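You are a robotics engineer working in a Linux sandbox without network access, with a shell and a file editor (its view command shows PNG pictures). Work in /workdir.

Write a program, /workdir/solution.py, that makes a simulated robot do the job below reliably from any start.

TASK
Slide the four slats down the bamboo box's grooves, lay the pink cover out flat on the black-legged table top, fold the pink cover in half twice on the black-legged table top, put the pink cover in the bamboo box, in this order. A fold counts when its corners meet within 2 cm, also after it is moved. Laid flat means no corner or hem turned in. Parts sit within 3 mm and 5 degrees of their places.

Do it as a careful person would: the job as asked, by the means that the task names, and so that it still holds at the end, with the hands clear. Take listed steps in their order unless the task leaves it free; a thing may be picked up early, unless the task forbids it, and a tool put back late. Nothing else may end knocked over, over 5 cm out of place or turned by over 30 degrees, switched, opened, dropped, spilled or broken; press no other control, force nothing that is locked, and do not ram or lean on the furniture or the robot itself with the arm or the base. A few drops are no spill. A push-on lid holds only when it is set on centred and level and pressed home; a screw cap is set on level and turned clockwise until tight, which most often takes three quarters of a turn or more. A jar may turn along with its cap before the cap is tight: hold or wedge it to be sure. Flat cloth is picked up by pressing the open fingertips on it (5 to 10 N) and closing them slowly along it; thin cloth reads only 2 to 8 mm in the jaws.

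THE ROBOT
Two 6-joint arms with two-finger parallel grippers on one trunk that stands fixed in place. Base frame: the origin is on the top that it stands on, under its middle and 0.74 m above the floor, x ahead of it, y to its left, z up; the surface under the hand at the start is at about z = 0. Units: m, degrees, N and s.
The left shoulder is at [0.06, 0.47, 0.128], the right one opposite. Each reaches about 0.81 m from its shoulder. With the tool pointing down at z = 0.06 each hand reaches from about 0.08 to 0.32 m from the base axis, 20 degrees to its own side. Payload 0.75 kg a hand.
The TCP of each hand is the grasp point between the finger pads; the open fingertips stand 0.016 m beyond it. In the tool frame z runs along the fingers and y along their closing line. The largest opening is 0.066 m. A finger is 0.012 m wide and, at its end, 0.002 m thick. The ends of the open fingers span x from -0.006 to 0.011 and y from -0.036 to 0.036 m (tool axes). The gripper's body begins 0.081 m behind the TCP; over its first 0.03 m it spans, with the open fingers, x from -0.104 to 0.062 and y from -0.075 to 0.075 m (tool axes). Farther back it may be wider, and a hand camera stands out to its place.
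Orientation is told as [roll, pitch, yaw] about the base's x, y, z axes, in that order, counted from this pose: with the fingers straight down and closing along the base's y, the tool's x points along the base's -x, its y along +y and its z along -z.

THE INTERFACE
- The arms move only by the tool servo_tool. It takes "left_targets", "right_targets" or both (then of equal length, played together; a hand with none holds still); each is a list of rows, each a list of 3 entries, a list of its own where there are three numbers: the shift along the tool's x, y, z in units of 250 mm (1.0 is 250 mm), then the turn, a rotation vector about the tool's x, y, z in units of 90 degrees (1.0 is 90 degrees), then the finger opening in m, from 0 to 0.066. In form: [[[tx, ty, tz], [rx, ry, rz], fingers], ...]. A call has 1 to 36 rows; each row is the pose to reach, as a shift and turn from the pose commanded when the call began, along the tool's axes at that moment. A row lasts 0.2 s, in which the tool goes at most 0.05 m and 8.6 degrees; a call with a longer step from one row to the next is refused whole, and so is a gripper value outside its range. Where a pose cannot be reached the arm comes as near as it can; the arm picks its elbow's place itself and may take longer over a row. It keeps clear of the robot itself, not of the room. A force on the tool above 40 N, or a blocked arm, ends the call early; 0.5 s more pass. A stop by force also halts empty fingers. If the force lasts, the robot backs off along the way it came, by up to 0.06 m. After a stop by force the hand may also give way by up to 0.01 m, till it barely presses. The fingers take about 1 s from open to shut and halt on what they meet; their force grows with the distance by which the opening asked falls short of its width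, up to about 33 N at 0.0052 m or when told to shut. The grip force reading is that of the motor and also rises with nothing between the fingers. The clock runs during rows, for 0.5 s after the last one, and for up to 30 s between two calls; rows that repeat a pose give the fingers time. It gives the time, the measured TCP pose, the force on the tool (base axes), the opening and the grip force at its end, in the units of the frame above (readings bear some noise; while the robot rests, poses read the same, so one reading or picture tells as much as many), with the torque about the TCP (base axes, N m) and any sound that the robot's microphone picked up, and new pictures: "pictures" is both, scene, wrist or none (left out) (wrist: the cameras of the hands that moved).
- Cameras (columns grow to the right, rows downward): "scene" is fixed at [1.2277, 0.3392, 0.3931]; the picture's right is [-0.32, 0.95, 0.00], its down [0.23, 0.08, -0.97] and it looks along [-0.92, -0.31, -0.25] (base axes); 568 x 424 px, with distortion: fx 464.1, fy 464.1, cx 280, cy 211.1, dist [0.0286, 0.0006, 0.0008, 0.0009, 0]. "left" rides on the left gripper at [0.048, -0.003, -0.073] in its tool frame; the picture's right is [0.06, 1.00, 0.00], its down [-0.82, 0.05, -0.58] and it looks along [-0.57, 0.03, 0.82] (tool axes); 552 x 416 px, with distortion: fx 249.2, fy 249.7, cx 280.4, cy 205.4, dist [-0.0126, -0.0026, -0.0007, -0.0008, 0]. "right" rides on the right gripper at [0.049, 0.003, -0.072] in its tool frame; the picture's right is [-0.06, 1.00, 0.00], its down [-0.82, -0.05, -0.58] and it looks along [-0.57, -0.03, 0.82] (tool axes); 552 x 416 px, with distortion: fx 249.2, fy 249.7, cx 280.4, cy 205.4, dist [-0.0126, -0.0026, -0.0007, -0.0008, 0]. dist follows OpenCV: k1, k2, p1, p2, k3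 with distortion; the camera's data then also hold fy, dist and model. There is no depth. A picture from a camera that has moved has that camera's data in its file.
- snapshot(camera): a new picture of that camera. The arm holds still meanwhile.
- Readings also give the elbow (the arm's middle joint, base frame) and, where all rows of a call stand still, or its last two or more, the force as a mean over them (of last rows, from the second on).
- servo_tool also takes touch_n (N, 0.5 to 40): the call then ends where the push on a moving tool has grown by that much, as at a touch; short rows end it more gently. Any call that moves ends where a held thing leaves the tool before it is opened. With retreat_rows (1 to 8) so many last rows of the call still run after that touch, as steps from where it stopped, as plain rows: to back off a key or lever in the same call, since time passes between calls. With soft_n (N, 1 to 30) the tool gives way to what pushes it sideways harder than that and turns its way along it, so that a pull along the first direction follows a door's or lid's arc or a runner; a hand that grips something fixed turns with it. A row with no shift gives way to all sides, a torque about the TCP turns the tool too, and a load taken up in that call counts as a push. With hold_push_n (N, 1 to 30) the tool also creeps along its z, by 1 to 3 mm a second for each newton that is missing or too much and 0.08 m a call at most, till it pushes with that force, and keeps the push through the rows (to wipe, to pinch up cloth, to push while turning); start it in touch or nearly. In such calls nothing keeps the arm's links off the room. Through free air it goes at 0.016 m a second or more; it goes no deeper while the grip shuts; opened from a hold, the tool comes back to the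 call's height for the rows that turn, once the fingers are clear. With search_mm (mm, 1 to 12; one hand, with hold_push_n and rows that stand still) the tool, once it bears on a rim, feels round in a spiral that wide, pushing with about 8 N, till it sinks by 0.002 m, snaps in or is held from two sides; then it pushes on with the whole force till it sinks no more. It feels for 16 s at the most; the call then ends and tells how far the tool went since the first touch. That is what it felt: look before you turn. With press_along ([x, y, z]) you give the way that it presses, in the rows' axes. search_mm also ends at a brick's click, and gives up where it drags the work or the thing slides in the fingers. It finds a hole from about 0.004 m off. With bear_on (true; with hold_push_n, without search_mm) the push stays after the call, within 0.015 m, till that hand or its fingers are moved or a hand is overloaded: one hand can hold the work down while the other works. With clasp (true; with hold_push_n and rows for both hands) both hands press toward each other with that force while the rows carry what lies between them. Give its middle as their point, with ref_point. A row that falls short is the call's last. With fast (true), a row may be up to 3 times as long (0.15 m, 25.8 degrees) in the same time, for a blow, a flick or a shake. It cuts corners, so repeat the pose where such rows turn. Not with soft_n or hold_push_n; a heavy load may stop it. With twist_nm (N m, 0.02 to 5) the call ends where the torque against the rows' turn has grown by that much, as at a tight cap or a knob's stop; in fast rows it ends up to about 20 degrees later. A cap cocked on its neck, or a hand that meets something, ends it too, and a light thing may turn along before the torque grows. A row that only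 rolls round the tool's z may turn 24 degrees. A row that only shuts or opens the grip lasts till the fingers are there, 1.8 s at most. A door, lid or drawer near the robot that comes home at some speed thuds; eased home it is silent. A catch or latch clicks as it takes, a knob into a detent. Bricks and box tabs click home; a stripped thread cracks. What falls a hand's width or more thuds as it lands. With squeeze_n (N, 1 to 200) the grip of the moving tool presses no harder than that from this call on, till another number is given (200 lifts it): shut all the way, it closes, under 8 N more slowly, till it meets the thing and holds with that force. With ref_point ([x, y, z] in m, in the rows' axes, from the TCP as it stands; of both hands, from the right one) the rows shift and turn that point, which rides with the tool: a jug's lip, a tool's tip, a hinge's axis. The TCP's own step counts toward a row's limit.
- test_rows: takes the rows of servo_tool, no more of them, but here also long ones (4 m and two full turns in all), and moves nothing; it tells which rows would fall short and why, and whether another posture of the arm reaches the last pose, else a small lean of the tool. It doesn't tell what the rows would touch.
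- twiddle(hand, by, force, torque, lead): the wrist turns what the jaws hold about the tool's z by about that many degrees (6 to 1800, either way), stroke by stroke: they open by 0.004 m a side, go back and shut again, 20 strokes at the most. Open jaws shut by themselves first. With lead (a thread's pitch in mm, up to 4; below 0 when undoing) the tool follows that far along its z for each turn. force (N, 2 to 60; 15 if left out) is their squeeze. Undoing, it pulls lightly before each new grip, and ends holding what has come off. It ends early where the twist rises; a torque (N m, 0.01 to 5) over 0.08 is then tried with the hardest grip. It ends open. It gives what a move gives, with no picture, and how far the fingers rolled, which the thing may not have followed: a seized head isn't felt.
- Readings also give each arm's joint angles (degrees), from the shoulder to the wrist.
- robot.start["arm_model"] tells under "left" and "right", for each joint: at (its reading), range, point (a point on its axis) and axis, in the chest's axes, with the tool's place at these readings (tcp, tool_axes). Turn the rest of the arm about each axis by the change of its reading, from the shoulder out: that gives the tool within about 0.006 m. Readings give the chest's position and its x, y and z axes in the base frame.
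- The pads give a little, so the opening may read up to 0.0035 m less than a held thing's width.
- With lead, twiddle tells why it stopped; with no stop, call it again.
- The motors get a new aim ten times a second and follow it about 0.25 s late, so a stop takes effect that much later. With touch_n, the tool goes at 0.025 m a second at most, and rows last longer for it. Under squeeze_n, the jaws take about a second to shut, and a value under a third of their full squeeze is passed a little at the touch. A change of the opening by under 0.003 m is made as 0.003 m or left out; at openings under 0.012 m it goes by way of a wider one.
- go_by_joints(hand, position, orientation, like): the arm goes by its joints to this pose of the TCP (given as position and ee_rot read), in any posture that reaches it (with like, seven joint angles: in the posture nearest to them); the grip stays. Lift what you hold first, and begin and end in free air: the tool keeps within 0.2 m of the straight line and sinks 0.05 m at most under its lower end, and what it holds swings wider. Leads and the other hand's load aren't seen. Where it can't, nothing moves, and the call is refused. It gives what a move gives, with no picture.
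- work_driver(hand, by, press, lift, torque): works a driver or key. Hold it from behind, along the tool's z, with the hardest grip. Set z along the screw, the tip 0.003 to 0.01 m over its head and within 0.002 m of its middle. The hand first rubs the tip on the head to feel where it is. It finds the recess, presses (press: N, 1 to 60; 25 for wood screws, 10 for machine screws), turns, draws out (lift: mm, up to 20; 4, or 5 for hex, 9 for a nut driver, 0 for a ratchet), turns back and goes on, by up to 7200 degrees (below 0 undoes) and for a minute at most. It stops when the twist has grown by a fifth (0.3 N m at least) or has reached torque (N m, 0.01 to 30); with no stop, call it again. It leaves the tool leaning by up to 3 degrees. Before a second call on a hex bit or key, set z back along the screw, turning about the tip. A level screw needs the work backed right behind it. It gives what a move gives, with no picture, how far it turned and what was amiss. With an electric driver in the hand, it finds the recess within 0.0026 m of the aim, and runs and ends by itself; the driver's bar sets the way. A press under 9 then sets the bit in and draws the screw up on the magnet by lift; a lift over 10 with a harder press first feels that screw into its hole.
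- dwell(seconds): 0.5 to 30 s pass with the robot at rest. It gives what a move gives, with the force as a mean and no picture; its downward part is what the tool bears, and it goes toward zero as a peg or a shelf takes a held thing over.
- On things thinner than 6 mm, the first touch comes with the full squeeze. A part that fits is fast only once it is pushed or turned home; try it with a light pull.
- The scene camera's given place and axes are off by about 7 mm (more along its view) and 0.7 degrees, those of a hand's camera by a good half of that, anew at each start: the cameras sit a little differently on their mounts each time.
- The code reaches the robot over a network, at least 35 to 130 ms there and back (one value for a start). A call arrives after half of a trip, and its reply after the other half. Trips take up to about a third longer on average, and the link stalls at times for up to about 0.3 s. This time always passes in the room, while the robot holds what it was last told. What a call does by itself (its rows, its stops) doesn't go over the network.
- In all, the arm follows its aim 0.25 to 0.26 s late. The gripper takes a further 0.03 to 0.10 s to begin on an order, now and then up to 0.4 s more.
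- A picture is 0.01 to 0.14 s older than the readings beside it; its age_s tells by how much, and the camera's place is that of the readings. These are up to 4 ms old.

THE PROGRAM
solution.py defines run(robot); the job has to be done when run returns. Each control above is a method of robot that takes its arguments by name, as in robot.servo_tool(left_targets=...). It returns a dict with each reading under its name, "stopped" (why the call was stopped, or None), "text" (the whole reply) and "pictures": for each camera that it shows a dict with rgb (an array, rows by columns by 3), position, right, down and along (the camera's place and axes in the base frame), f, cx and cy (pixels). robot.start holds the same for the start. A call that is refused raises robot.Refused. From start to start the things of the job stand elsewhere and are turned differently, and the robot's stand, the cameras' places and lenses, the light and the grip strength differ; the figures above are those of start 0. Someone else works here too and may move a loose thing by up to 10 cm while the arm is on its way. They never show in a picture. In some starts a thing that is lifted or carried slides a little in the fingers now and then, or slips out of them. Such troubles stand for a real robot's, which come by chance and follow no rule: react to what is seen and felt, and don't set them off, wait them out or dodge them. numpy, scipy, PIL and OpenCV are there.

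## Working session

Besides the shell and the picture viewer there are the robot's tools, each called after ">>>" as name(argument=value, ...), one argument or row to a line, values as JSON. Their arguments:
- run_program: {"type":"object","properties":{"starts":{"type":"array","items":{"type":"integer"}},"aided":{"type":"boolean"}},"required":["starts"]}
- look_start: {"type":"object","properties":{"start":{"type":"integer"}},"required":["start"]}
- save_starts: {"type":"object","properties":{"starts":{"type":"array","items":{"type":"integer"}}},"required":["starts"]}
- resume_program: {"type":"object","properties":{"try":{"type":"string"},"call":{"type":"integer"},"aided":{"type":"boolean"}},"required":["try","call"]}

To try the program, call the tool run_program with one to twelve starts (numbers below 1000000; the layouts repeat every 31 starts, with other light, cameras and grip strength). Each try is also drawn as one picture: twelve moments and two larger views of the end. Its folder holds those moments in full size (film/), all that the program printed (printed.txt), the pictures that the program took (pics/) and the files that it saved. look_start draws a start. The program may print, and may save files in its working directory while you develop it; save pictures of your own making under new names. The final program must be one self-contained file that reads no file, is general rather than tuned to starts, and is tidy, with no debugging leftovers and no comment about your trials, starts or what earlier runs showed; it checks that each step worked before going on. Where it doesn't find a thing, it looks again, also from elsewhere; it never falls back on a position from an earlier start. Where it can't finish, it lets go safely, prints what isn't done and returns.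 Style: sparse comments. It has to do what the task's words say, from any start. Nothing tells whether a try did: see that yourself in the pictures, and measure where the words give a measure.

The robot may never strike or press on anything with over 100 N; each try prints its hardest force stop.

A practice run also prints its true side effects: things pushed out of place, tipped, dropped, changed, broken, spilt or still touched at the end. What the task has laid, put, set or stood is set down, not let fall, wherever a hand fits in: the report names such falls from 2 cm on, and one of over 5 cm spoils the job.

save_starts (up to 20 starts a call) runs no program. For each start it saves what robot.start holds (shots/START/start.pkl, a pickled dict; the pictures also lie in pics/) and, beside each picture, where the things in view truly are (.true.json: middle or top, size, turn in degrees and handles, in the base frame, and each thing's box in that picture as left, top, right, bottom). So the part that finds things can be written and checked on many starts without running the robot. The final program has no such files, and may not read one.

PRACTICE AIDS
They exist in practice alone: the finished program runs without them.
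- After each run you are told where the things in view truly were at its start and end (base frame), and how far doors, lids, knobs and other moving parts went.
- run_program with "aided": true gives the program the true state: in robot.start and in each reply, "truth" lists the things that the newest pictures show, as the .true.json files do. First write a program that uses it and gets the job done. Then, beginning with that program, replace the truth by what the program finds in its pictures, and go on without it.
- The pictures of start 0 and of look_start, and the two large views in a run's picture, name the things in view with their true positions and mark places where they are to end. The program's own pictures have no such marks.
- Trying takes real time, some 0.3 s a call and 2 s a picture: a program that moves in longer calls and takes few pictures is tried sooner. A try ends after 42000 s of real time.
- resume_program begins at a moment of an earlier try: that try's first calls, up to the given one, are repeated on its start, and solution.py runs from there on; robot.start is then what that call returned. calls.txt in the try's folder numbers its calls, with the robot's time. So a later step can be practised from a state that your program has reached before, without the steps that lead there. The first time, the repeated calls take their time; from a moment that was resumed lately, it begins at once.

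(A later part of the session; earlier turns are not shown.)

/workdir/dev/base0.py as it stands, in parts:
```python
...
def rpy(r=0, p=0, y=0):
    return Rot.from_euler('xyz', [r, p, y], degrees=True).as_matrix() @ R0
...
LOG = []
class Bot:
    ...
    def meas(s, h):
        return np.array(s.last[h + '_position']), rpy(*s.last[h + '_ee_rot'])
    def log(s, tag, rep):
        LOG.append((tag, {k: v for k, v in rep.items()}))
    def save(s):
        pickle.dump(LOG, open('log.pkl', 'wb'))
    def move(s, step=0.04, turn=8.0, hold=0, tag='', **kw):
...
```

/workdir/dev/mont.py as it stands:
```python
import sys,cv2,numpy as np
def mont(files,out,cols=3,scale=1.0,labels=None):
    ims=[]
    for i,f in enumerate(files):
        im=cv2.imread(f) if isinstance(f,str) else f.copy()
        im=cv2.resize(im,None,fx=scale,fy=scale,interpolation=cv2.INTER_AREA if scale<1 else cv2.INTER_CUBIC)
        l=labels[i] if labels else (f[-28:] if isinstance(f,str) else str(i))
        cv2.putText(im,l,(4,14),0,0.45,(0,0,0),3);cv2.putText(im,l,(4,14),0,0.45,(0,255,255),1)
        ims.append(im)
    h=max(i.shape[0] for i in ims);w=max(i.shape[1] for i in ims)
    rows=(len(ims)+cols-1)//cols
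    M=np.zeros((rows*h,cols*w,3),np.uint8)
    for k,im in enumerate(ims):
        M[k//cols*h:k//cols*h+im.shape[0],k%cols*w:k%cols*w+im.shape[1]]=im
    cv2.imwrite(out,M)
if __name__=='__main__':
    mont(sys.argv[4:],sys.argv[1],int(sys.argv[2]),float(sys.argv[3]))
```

View /workdir/dev/m.png

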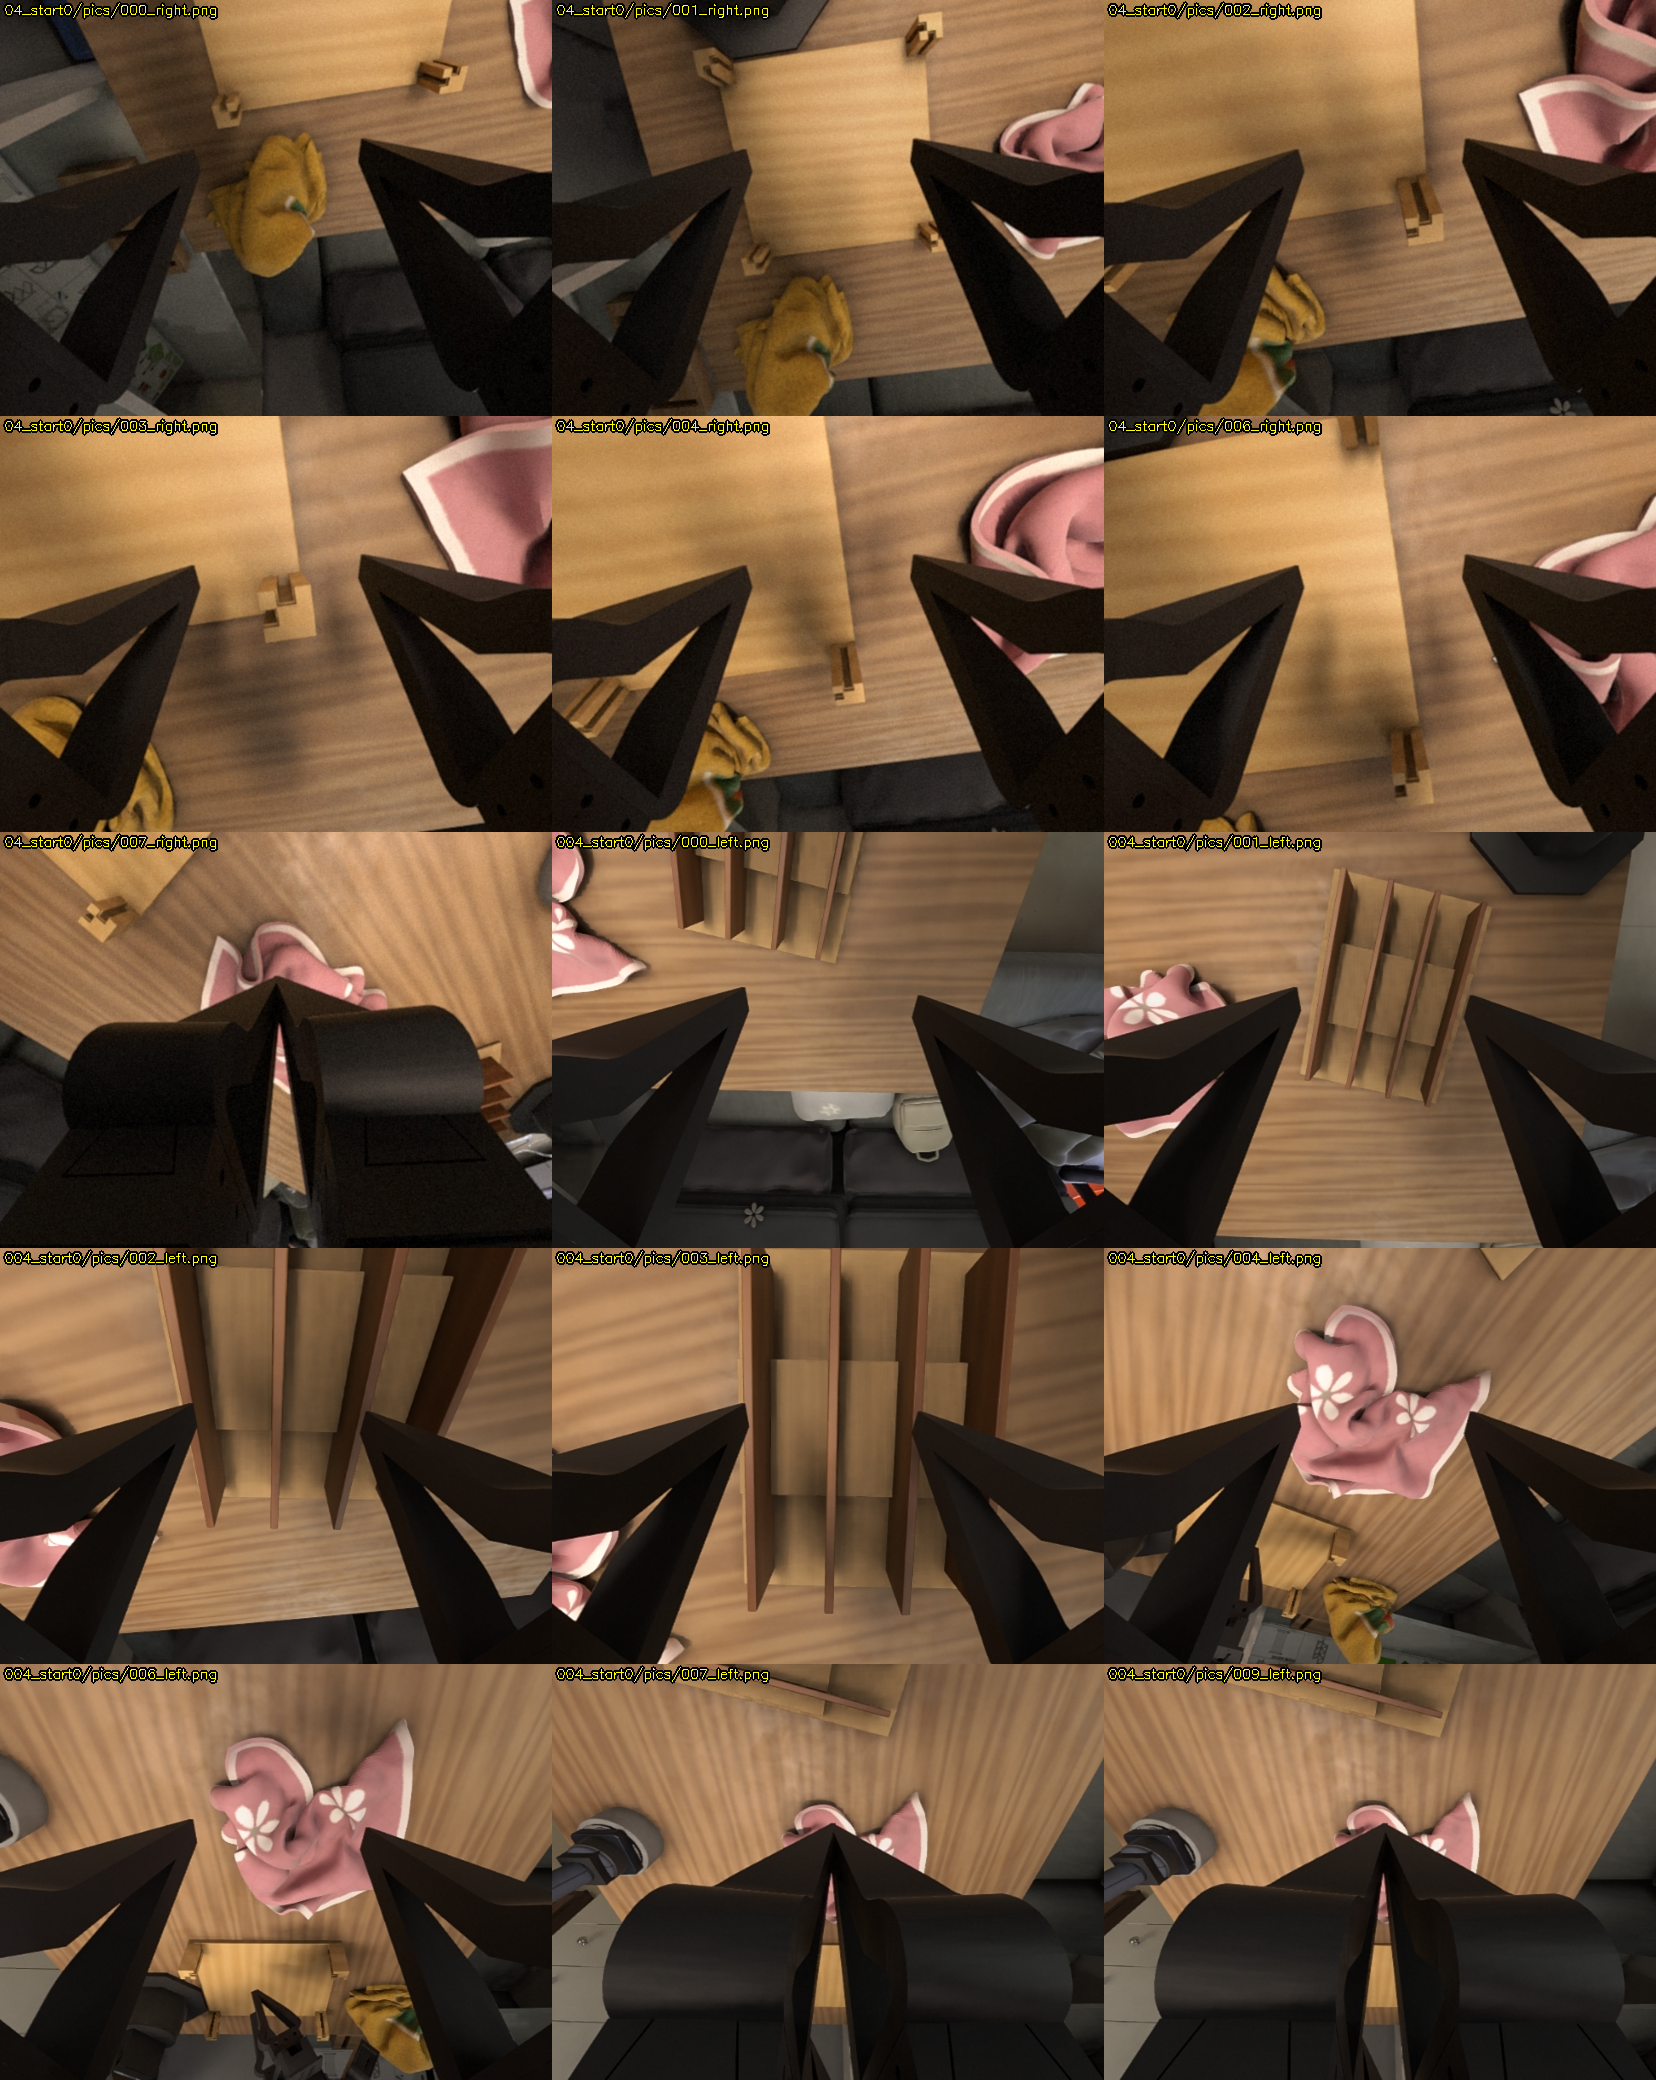

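View /workdir/runs/004_start0/film.png

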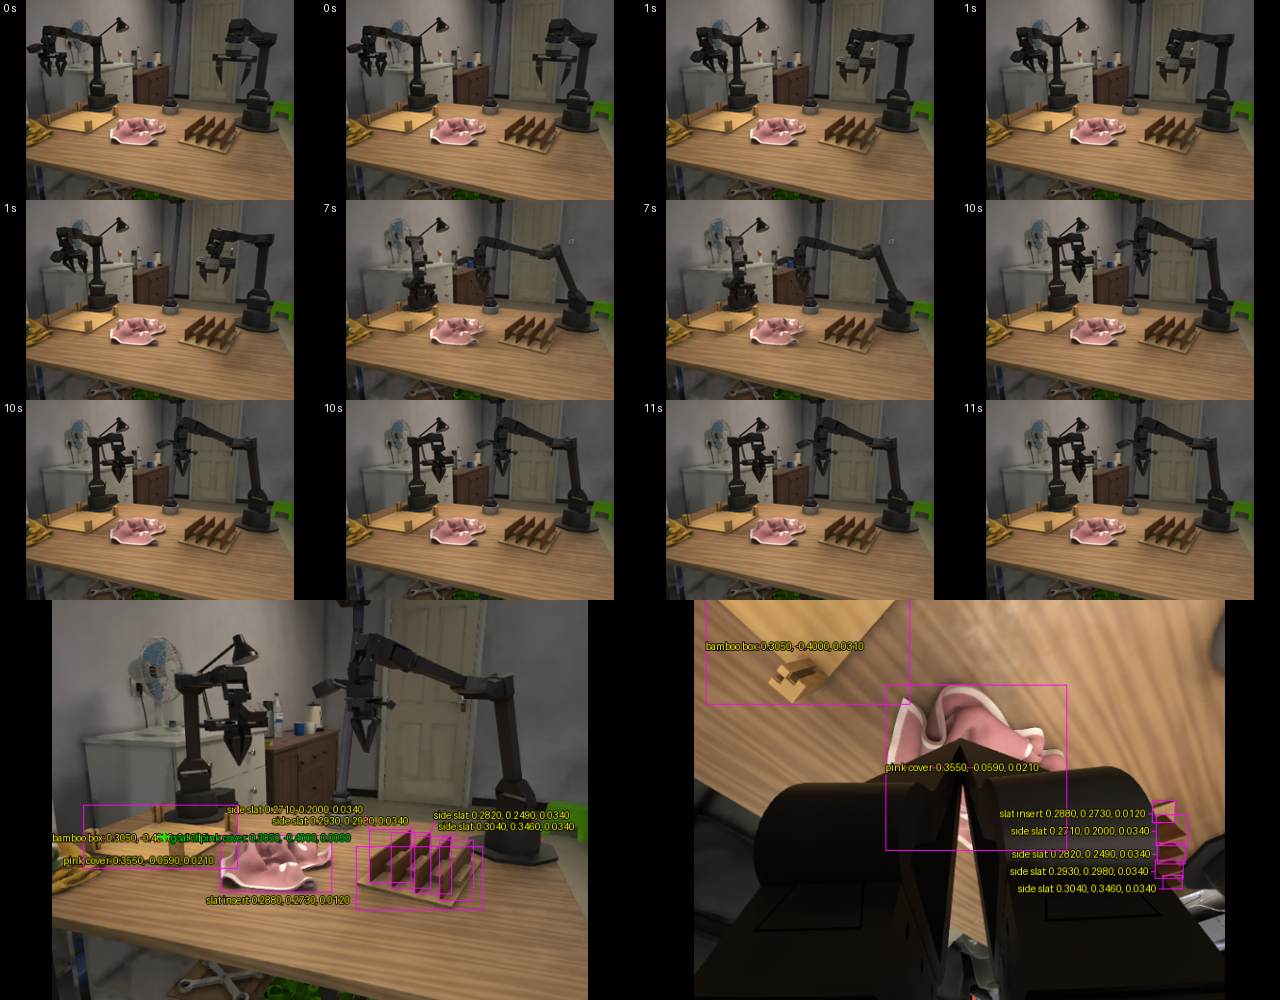

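```bash
cd /workdir; python3 - <<'E'
import cv2,numpy as np
a=cv2.imread('runs/004_start0/pics/003_right.png')[140:240,240:340]
b=cv2.imread('runs/004_start0/pics/002_right.png')[160:260,270:370]
c=cv2.imread('runs/004_start0/pics/001_right.png')[0:100,320:420]
cv2.imwrite('dev/m.png',np.hstack([cv2.resize(x,None,fx=6,fy=6,interpolation=cv2.INTER_CUBIC) for x in (a,b,c)]))
E
cat runs/004_start0/pics/003_right.json
```

```text
{"position": [0.3949, -0.2795, 0.1702], "right": [0.0586, 0.9979, -0.0286], "down": [0.9611, -0.0488, 0.2718], "along": [0.2698, -0.0435, -0.9619], "f": 249.2, "cx": 280.4, "cy": 205.4, "fy": 249.7, "dist": [-0.0126, -0.0026, -0.0007, -0.0008, 0], "model": "radial", "age_s": 0.045}
```

View /workdir/dev/m.png

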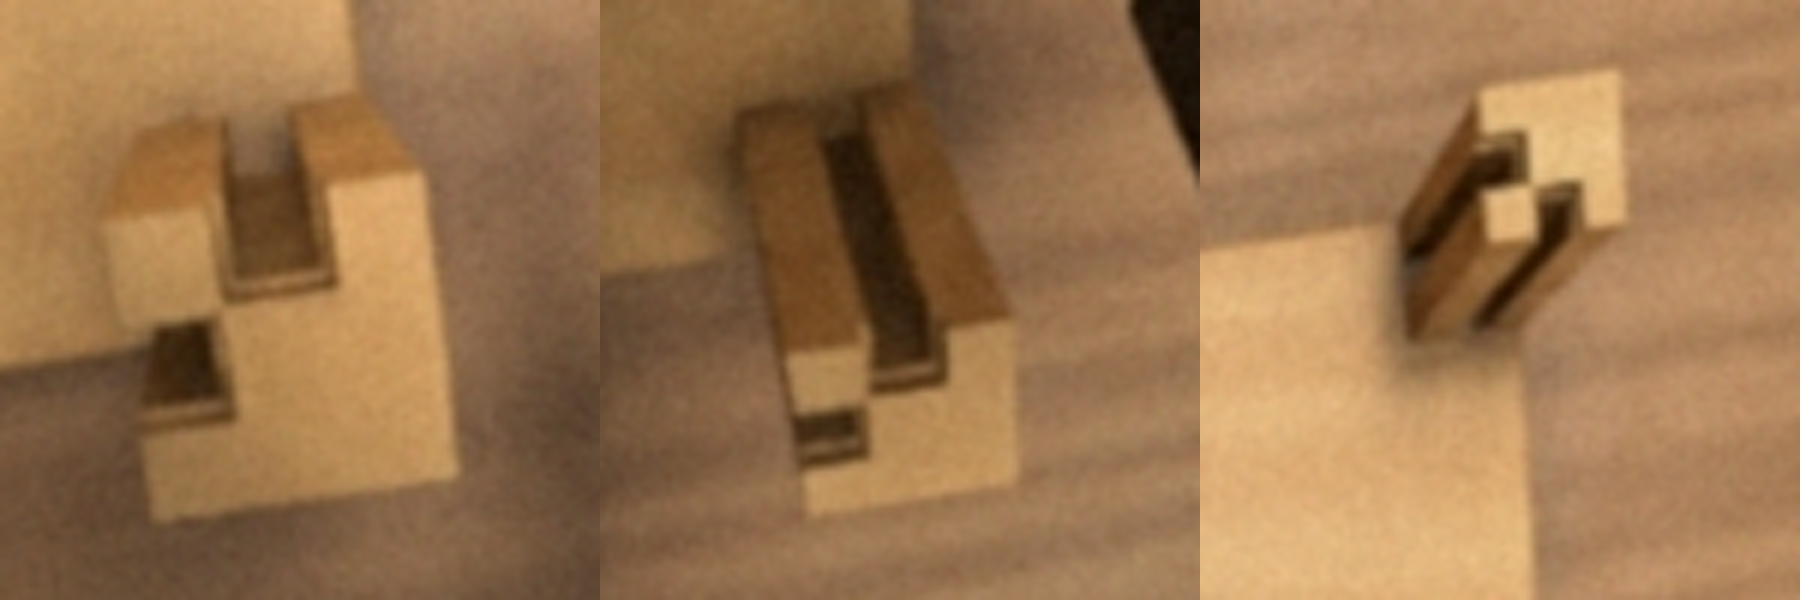

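```bash
cd /workdir; cat > dev/e2.py <<'E'
def cloth(rep):
    for t in rep.get('truth', []):
        if t['name'] == 'pink cover':
            print('   cloth', t['own_corners'], t['lies_open'], t['top_z']); return np.array(t['own_corners'])
def run(robot):
    b = Bot(robot); A = np.array
    c = cloth(robot.start)
    pl = c[3] + A([-0.014, -0.018, 0]); pr = c[2] + A([0.012, 0.016, 0])
    Rl = rpy(0, 0, -30); Rr = rpy(0, 0, 30)
    up = lambda p, z: A([p[0], p[1], z])
    r = b.move(left=(up(pl, .12), Rl, 0.04), right=(up(pr, .12), Rr, 0.04), pictures='both', tag='over'); cloth(r)
    r = b.move(left=(up(pl, .04), Rl, 0.04), right=(up(pr, .04), Rr, 0.04), pictures='wrist', tag='low'); cloth(r)
    for h, p, R in (('left', pl, Rl), ('right', pr, Rr)):
        r = b.move(**{h: (b.cmd[h][0], R, 0.04)}, hold=7, hold_push_n=6, pictures='wrist', tag='press'); print(r['text'])
        rows = [[[0, 0, 0], [0, 0, 0], float(g)] for g in np.linspace(0.036, 0, 10)]
        r = robot.servo_tool(**{h + '_targets': rows}, hold_push_n=6, pictures='wrist'); b.last = r; b.log('close', r); print(r['text']); cloth(r)
        b.cmd[h] = (b.meas(h)[0], R); b.g[h] = 0
    r = b.move(left=(up(pl, .12), Rl, 0), right=(up(pr, .12), Rr, 0), step=0.02, pictures='both', tag='lift'); cloth(r)
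    r = b.move(left=(A([.40, .08, .25]), Rl, 0), right=(A([.40, -.20, .25]), Rr, 0), step=0.02, pictures='both', tag='lift2'); cloth(r)
    r = b.move(left=(A([.40, .09, .38]), rpy(0, -30, -30), 0), right=(A([.40, -.21, .38]), rpy(0, -30, 30), 0), step=0.02, pictures='both', tag='lift3'); cloth(r)
    b.save()
E
cat dev/base0.py dev/e2.py > solution.py
```

```text
(no output)
```

>>> run_program(
  starts=[31],
  aided=true,
)

```text
start 31: the program ran to its end; ended at 25 s after 9 calls; force stops 0; side effects: headrest cover is still touched; picture: runs/005_start31/film.png
truly, at the start (base frame, m): side slat middle [0.304, 0.346, 0.034], turned -12.0 degrees; side slat middle [0.293, 0.298, 0.034], turned -12.0 degrees; side slat middle [0.282, 0.249, 0.034], turned -12.0 degrees; side slat middle [0.271, 0.2, 0.034], turned -12.0 degrees; pink cover middle [0.355, -0.059, 0.021], its own corners [[0.281, 0.054, 0.04], [0.318, -0.106, 0.003], [0.369, -0.193, 0.003], [0.449, 0.079, 0.01]], 32% lying open; bamboo box top [0.305, -0.4, 0.009], turned 0.0 degrees; bamboo box middle [0.305, -0.4, 0.031], turned -90.0 degrees; slat insert middle [0.288, 0.273, 0.012], turned -102.0 degrees; yellow t-shirt middle [0.594, -0.5, 0.035], its own corners (two of the hem, then the upper outer ends) [[0.513, -0.495, 0.002], [0.589, -0.477, 0.001], [0.61, -0.598, 0.001], [0.533, -0.427, 0.003]], the middle of its top edge [0.686, -0.552, 0.002], 17% lying open
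truly, at the end (base frame, m): side slat middle [0.304, 0.346, 0.034], turned -12.0 degrees; side slat middle [0.293, 0.298, 0.034], turned -12.0 degrees; side slat middle [0.282, 0.249, 0.034], turned -12.0 degrees; side slat middle [0.271, 0.2, 0.034], turned -12.0 degrees; pink cover middle [0.401, -0.164, 0.13], its own corners [[0.296, -0.004, 0.004], [0.432, -0.26, 0.037], [0.387, -0.206, 0.346], [0.472, -0.247, 0.043]], 22% lying open; black-legged table top top [0.29, -0.05, 0.0], turned -90.0 degrees; bamboo box top [0.305, -0.4, 0.009], turned 0.0 degrees; slat insert middle [0.288, 0.273, 0.012], turned -102.0 degrees; bamboo box middle [0.305, -0.4, 0.031], turned -90.0 degrees
eft_gripper_width: 0.0
left_grip_force: 8.3
left_joint angles: [48.0, 47.3, 0.0, 56.1, -0.2, 76.2, 17.9]
left_elbow: [0.2349, 0.276, 0.288]
right_position: [0.3842, -0.1757, 0.0216]
right_ee_rot: [-0.4, -0.7, 30.3]
right_wrist_force: [-0.1, 1.5, 4.1]
right_mean force: [0.37, 0.7, 1.99]
right_torque: [-0.08, 0.13, 0.03]
right_gripper_width: 0.04
right_grip_force: 0.3
right_joint angles: [42.5, 24.5, 0.0, 96.5, -0.6, 58.4, 12.5]
right_elbow: [0.192, -0.3491, 0.376]
right joints allow a turn about the tool's z of: [160.0, -180.0]
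chest position: [0.0001, -0.0, 0.1279]
chest axes: [[1.0, 0.0, 0.0001], [0.0, 1.0, 0.0], [-0.0001, 0.0, 1.0]]
time: 19.0
left_position: [0.4316, 0.0588, 0.0188]
left_ee_rot: [0.0, -0.5, -30.1]
left_wrist_force: [-0.5, -2.3, 7.2]
left_mean force: [-0.3, -1.88, 7.39]
left_torque: [0.02, 0.04, 0.0]
left_gripper_width: 0.0
left_grip_force: 8.3
left_joint angles: [48.0, 47.3, 0.0, 56.1, -0.2, 76.2, 17.9]
left_elbow: [0.2349, 0.276, 0.288]
right_position: [0.3847, -0.1754, 0.0175]
right_ee_rot: [-0.4, -0.9, 29.9]
right_wrist_force: [-1.1, -0.8, 6.0]
right_mean force: [-0.09, -0.37, 7.25]
right_torque: [0.03, -0.04, -0.01]
right_gripper_width: 0.0038
right_grip_force: 32.5
right_joint angles: [42.5, 24.9, 0.0, 96.8, -0.7, 57.5, 12.9]
right_elbow: [0.1929, -0.348, 0.3748]
right joints allow a turn about the tool's z of: [160.0, -180.0]
chest position: [0.0001, -0.0, 0.1279]
chest axes: [[1.0, 0.0, 0.0002], [0.0, 1.0, 0.0], [-0.0002, 0.0, 1.0]]
   cloth [[0.281, 0.055, 0.039], [0.318, -0.106, 0.003], [0.364, -0.177, 0.001], [0.47, 0.072, 0.011]] 0.33 0.071
lift left t 20.7 err [ -2.1   3.  -28.2] [2.0501 1.3588 0.1789] F [-0.5, 0.0, -0.9] w 0.0
lift right t 20.7 err [ -2.   -3.2 -17.8] [-1.7142  0.9752 -0.1851] F [-0.3, 0.2, -2.6] w 0.0038
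   cloth [[0.281, 0.055, 0.039], [0.318, -0.106, 0.003], [0.358, -0.183, 0.086], [0.476, 0.073, 0.01]] 0.33 0.092
lift2 left t 22.7 err [  4.   2. -14.] [0.8194 0.2203 0.0969] F [0.5, 0.1, -0.8] w 0.0
lift2 right t 22.7 err [ -3.4   2.1 -19.6] [-1.5271  0.853  -0.2882] F [-1.2, -0.1, -3.2] w 0.0038
   cloth [[0.284, 0.084, 0.003], [0.318, -0.107, 0.004], [0.376, -0.201, 0.214], [0.52, -0.007, 0.003]] 0.32 0.22
lift3 left t 24.7 err [  4.6  -4.1 -20.9] [2.1162 1.1968 0.1778] F [3.9, -5.6, 4.4] w 0.0
lift3 right t 24.7 err [ -0.3   2.4 -14.8] [-1.3057  0.8613 -0.1915] F [3.9, 3.0, 4.2] w 0.0035
   cloth [[0.296, -0.003, 0.004], [0.426, -0.26, 0.037], [0.387, -0.206, 0.345], [0.466, -0.251, 0.043]] 0.22 0.364
```

```bash
cd /workdir; grep -v "chest\|joint\|elbow" runs/005_start31/printed.txt | cut -c1-200 | head -42; python3 dev/mont.py dev/m.png 4 0.8 $(ls runs/005_start31/pics/*.png | grep -v 000_ )
```

```text
   cloth [[0.281, 0.054, 0.04], [0.318, -0.106, 0.003], [0.369, -0.193, 0.003], [0.449, 0.079, 0.01]] 0.32 0.07
over left t 2.7 err [-1.7  3.5 -0.9] [ 0.2603 -0.1491  0.4   ] F [-5.6, 5.5, -1.9] w 0.04
over right t 2.7 err [ 0.3 -5.2 -1.5] [-0.6197 -0.1263 -0.099 ] F [-3.6, -3.2, -0.8] w 0.04
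   cloth [[0.281, 0.054, 0.04], [0.318, -0.106, 0.003], [0.369, -0.193, 0.003], [0.449, 0.079, 0.01]] 0.32 0.07
low left t 3.6 err [-0.4  1.5  3.9] [ 0.1237 -0.1863  0.3002] F [0.5, -1.1, 1.6] w 0.04
low right t 3.6 err [3.1 0.2 6. ] [-0.1818 -0.6833  0.1978] F [1.4, 0.4, 0.4] w 0.04
   cloth [[0.281, 0.054, 0.04], [0.318, -0.106, 0.003], [0.369, -0.194, 0.003], [0.449, 0.079, 0.01]] 0.32 0.07
press left t 5.9 err [ -0.2   0.9 -19.7] [-0.026  -0.4465  0.2007] F [-1.1, 0.9, 3.9] w 0.04
time: 5.9
left_position: [0.4348, 0.0619, 0.0203]
left_ee_rot: [0.2, -0.4, -29.8]
left_wrist_force: [-1.1, 0.9, 3.9]
left_mean force: [0.65, -0.69, 2.14]
left_torque: [0.04, 0.13, 0.03]
left_gripper_width: 0.04
left_grip_force: 0.0
right_position: [0.3835, -0.1768, 0.0444]
right_ee_rot: [-0.5, -0.5, 30.2]
right_wrist_force: [0.7, 0.6, 1.3]
right_mean force: [0.91, 0.22, 1.72]
right_torque: [-0.07, 0.11, -0.01]
right_gripper_width: 0.04
right_grip_force: 0.1
time: 13.9
left_position: [0.4316, 0.0587, 0.0188]
left_ee_rot: [0.0, -0.5, -30.1]
left_wrist_force: [-0.2, -2.8, 8.4]
left_mean force: [-0.52, -1.33, 7.71]
left_torque: [0.03, 0.08, 0.01]
left_gripper_width: 0.0
left_grip_force: 9.6
right_position: [0.3826, -0.1772, 0.0428]
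right_ee_rot: [-0.5, -0.3, 30.3]
right_wrist_force: [-0.5, -0.7, 0.8]
right_mean force: [0.12, -0.17, 1.26]
right_torque: [-0.05, 0.06, 0.0]
right_gripper_width: 0.04
right_grip_force: 0.0
   cloth [[0.281, 0.055, 0.039], [0.318, -0.106, 0.003], [0.37, -0.194, 0.003], [0.47, 0.072, 0.011]] 0.33 0.071
press right t 16.0 err [  3.2   1.3 -18.4] [ 0.0057 -0.8062  0.2976] F [-0.1, 1.5, 4.1] w 0.04
time: 16.0
left_position: [0.4316, 0.0588, 0.0188]
```

View /workdir/dev/m.png

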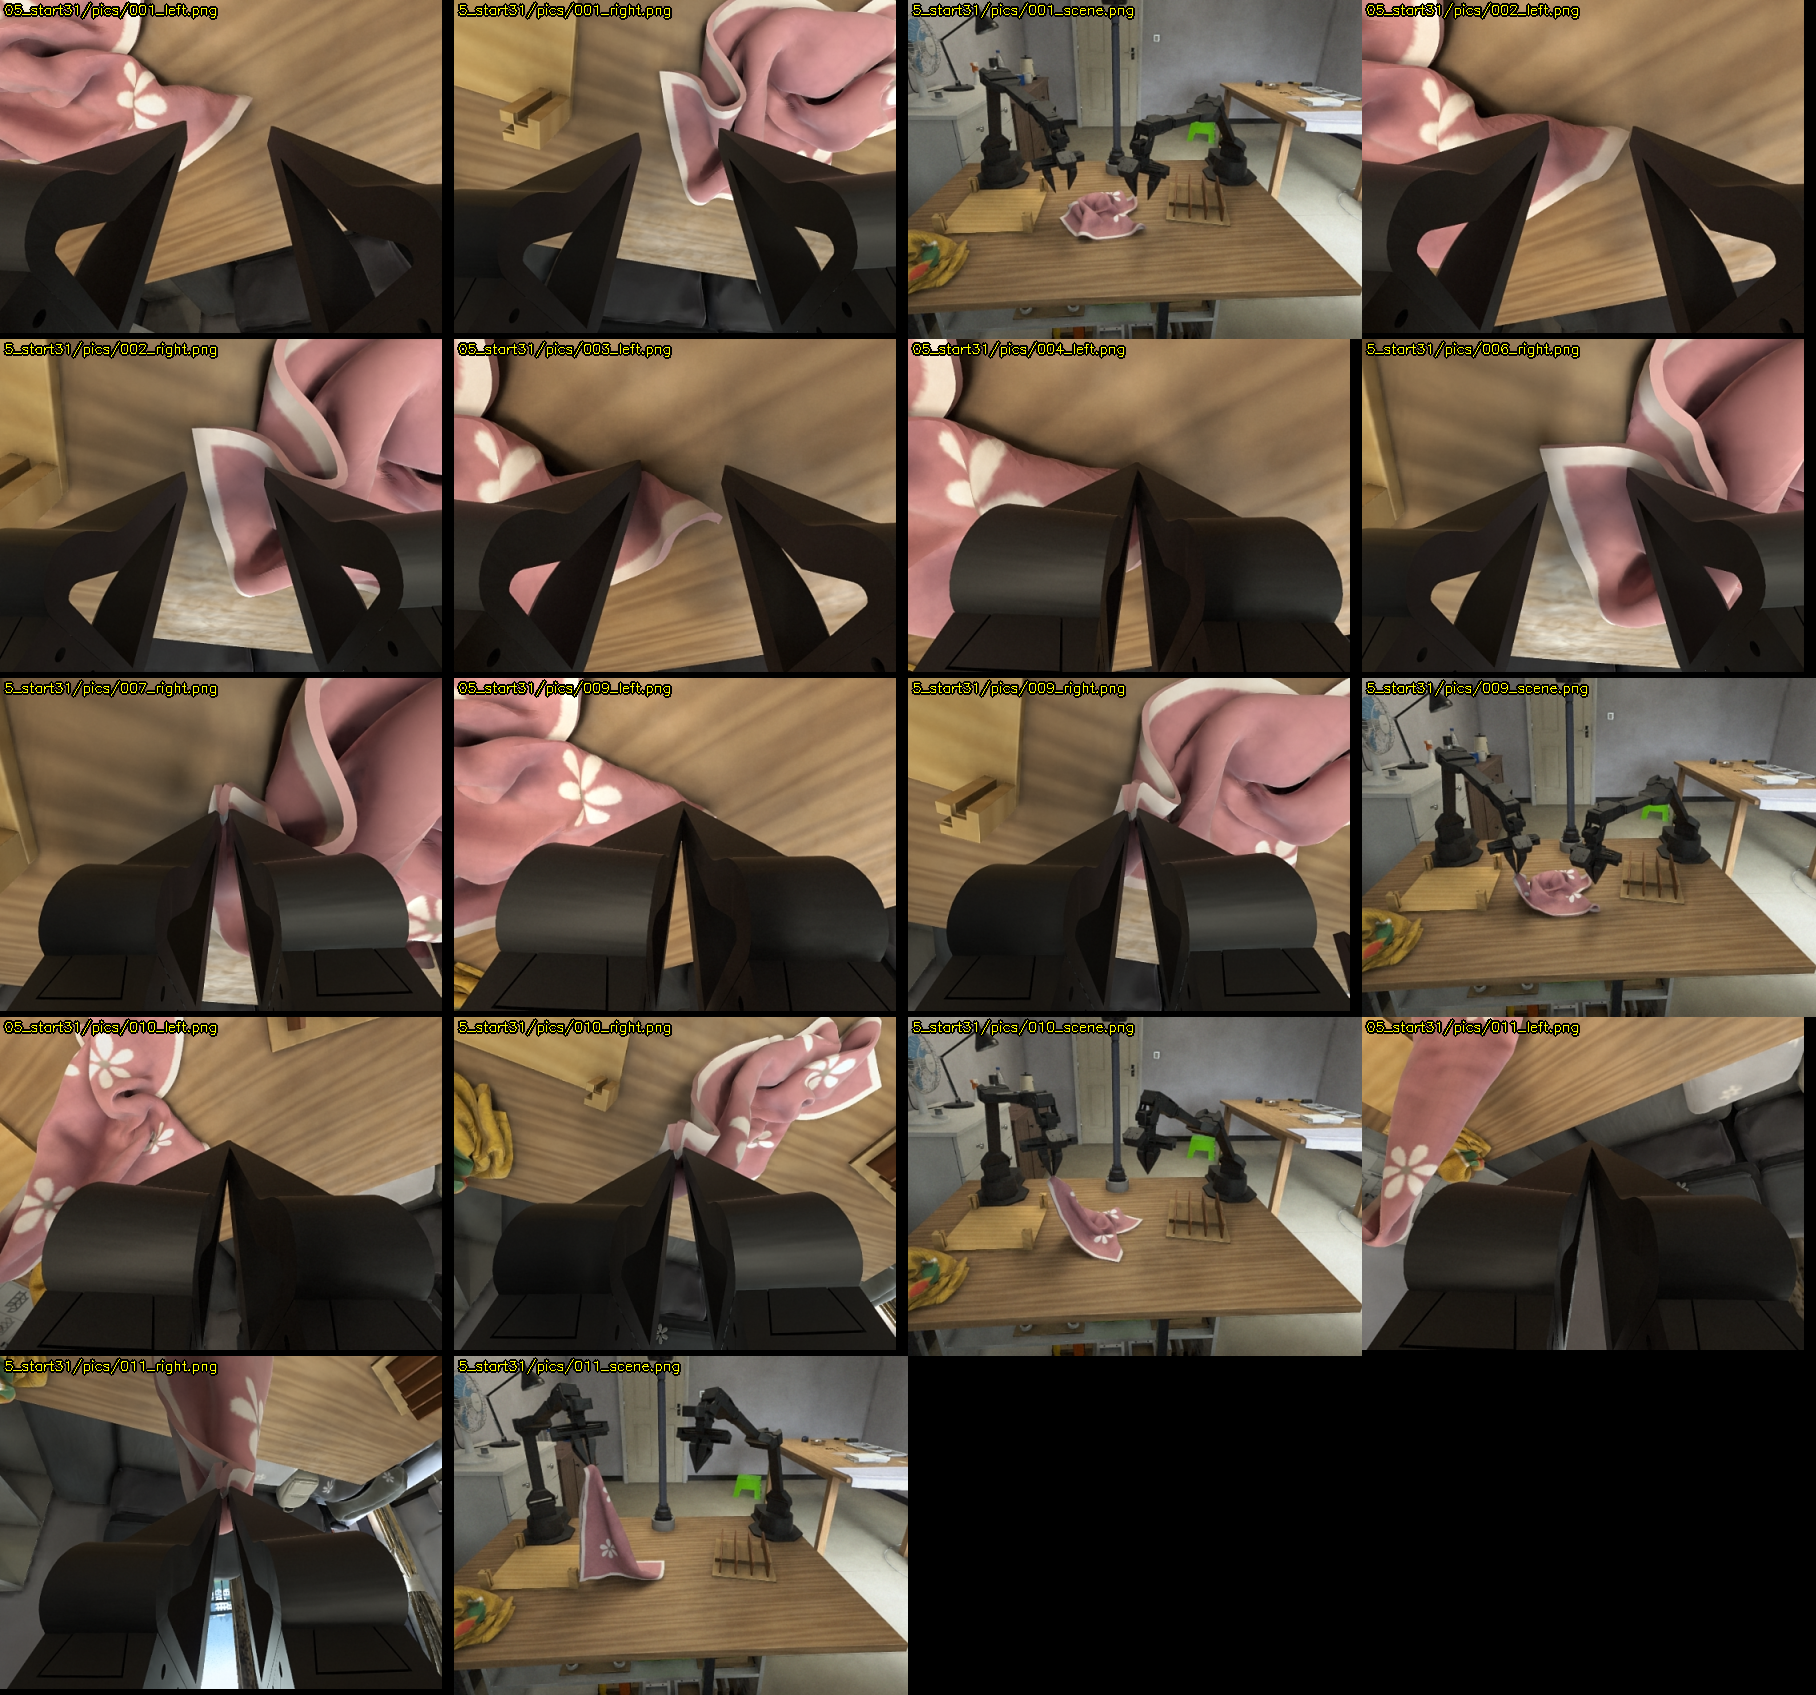

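```bash
cd /workdir
cat > dev/e3.py <<'E'
def run(robot):
    b = Bot(robot); A = np.array
    rack = [t for t in robot.start['truth'] if t['name'] == 'slat insert'][0]
    c = A(rack['centre']); yw = rack['yaw'] + 90
    def L(du, dv, z, r=0, p=0, y=0):
        a = np.radians(yw); u = A([np.cos(a), np.sin(a), 0]); v = A([-np.sin(a), np.cos(a), 0])
        return (A([c[0], c[1], z]) + du * u + dv * v, rpy(r, p, yw + y), None)
    def Rr(x, y, z, r=0, p=0, yy=0): return (A([x, y, z]), rpy(r, p, yy), None)
    seq = [(Rr(.30, -.40, .28, 0, 25), L(0, 0, .25, 0, 25)),
           (Rr(.26, -.40, .22), L(-.05, 0, .2)),
           (Rr(.305, -.275, .13), L(0, -.075, .13)),
           (Rr(.305, -.275, .11), L(0, -.075, .11)),
           (Rr(.305, -.265, .11), L(0, -.065, .11)),
           (Rr(.305, -.275, .11), L(0, -.075, .11)),
           (Rr(.305, -.285, .11), L(0, -.085, .11)),
           (Rr(.305, -.275, .11), L(0, -.075, .11)),
           (Rr(.305, -.275, .11, 0, 0, 2), L(0, -.075, .11, 0, 0, 2)),
           (Rr(.305, -.275, .11), L(0, -.075, .11)),
           (Rr(.305, -.275, .11, 0, 0, -2), L(0, -.075, .11, 0, 0, -2)),
           (Rr(.305, -.275, .11), L(0, -.075, .11)),
           (Rr(.24, -.275, .11), L(-.06, -.075, .11)),
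           (Rr(.305, -.275, .11), L(0, -.075, .11)),
           (Rr(.305, -.525, .11), L(0, .075, .11)),
           (Rr(.305, -.40, .2, 0, 0, 45), L(0, 0, .2, 0, 0, -45)),
           (Rr(.43, -.40, .11, 0, 0, 90), L(0, 0.1, .2, 0, 0, -90)),
           (Rr(.18, -.40, .11, 0, 0, 90), L(0.1, -0.15, .2, 0, 20, 30)),
           (Rr(.305, -.25, .25, 0, 0, -30), L(0.1, -0.25, .2, 0, 20, 70)),
           (Rr(.33, -.15, .22, 0, 0, -90), L(0.0, -0.25, .2, 0, 0, 90)),
           (Rr(.40, -.25, .22, 0, 40, 0), L(0.1, 0, .2, 0, 40, 0)),
           (Rr(.305, -.275, .11), L(0, -.075, .11)),
           ]
    for i, (r, l) in enumerate(seq):
        rep = b.move(right=r, left=l, pictures='wrist', tag=str(i), hold=1)
        LOG[-1][1]['cmd'] = dict(b.cmd)
    b.save()
E
cat dev/base0.py dev/e3.py > solution.py
```

```text
(no output)
```

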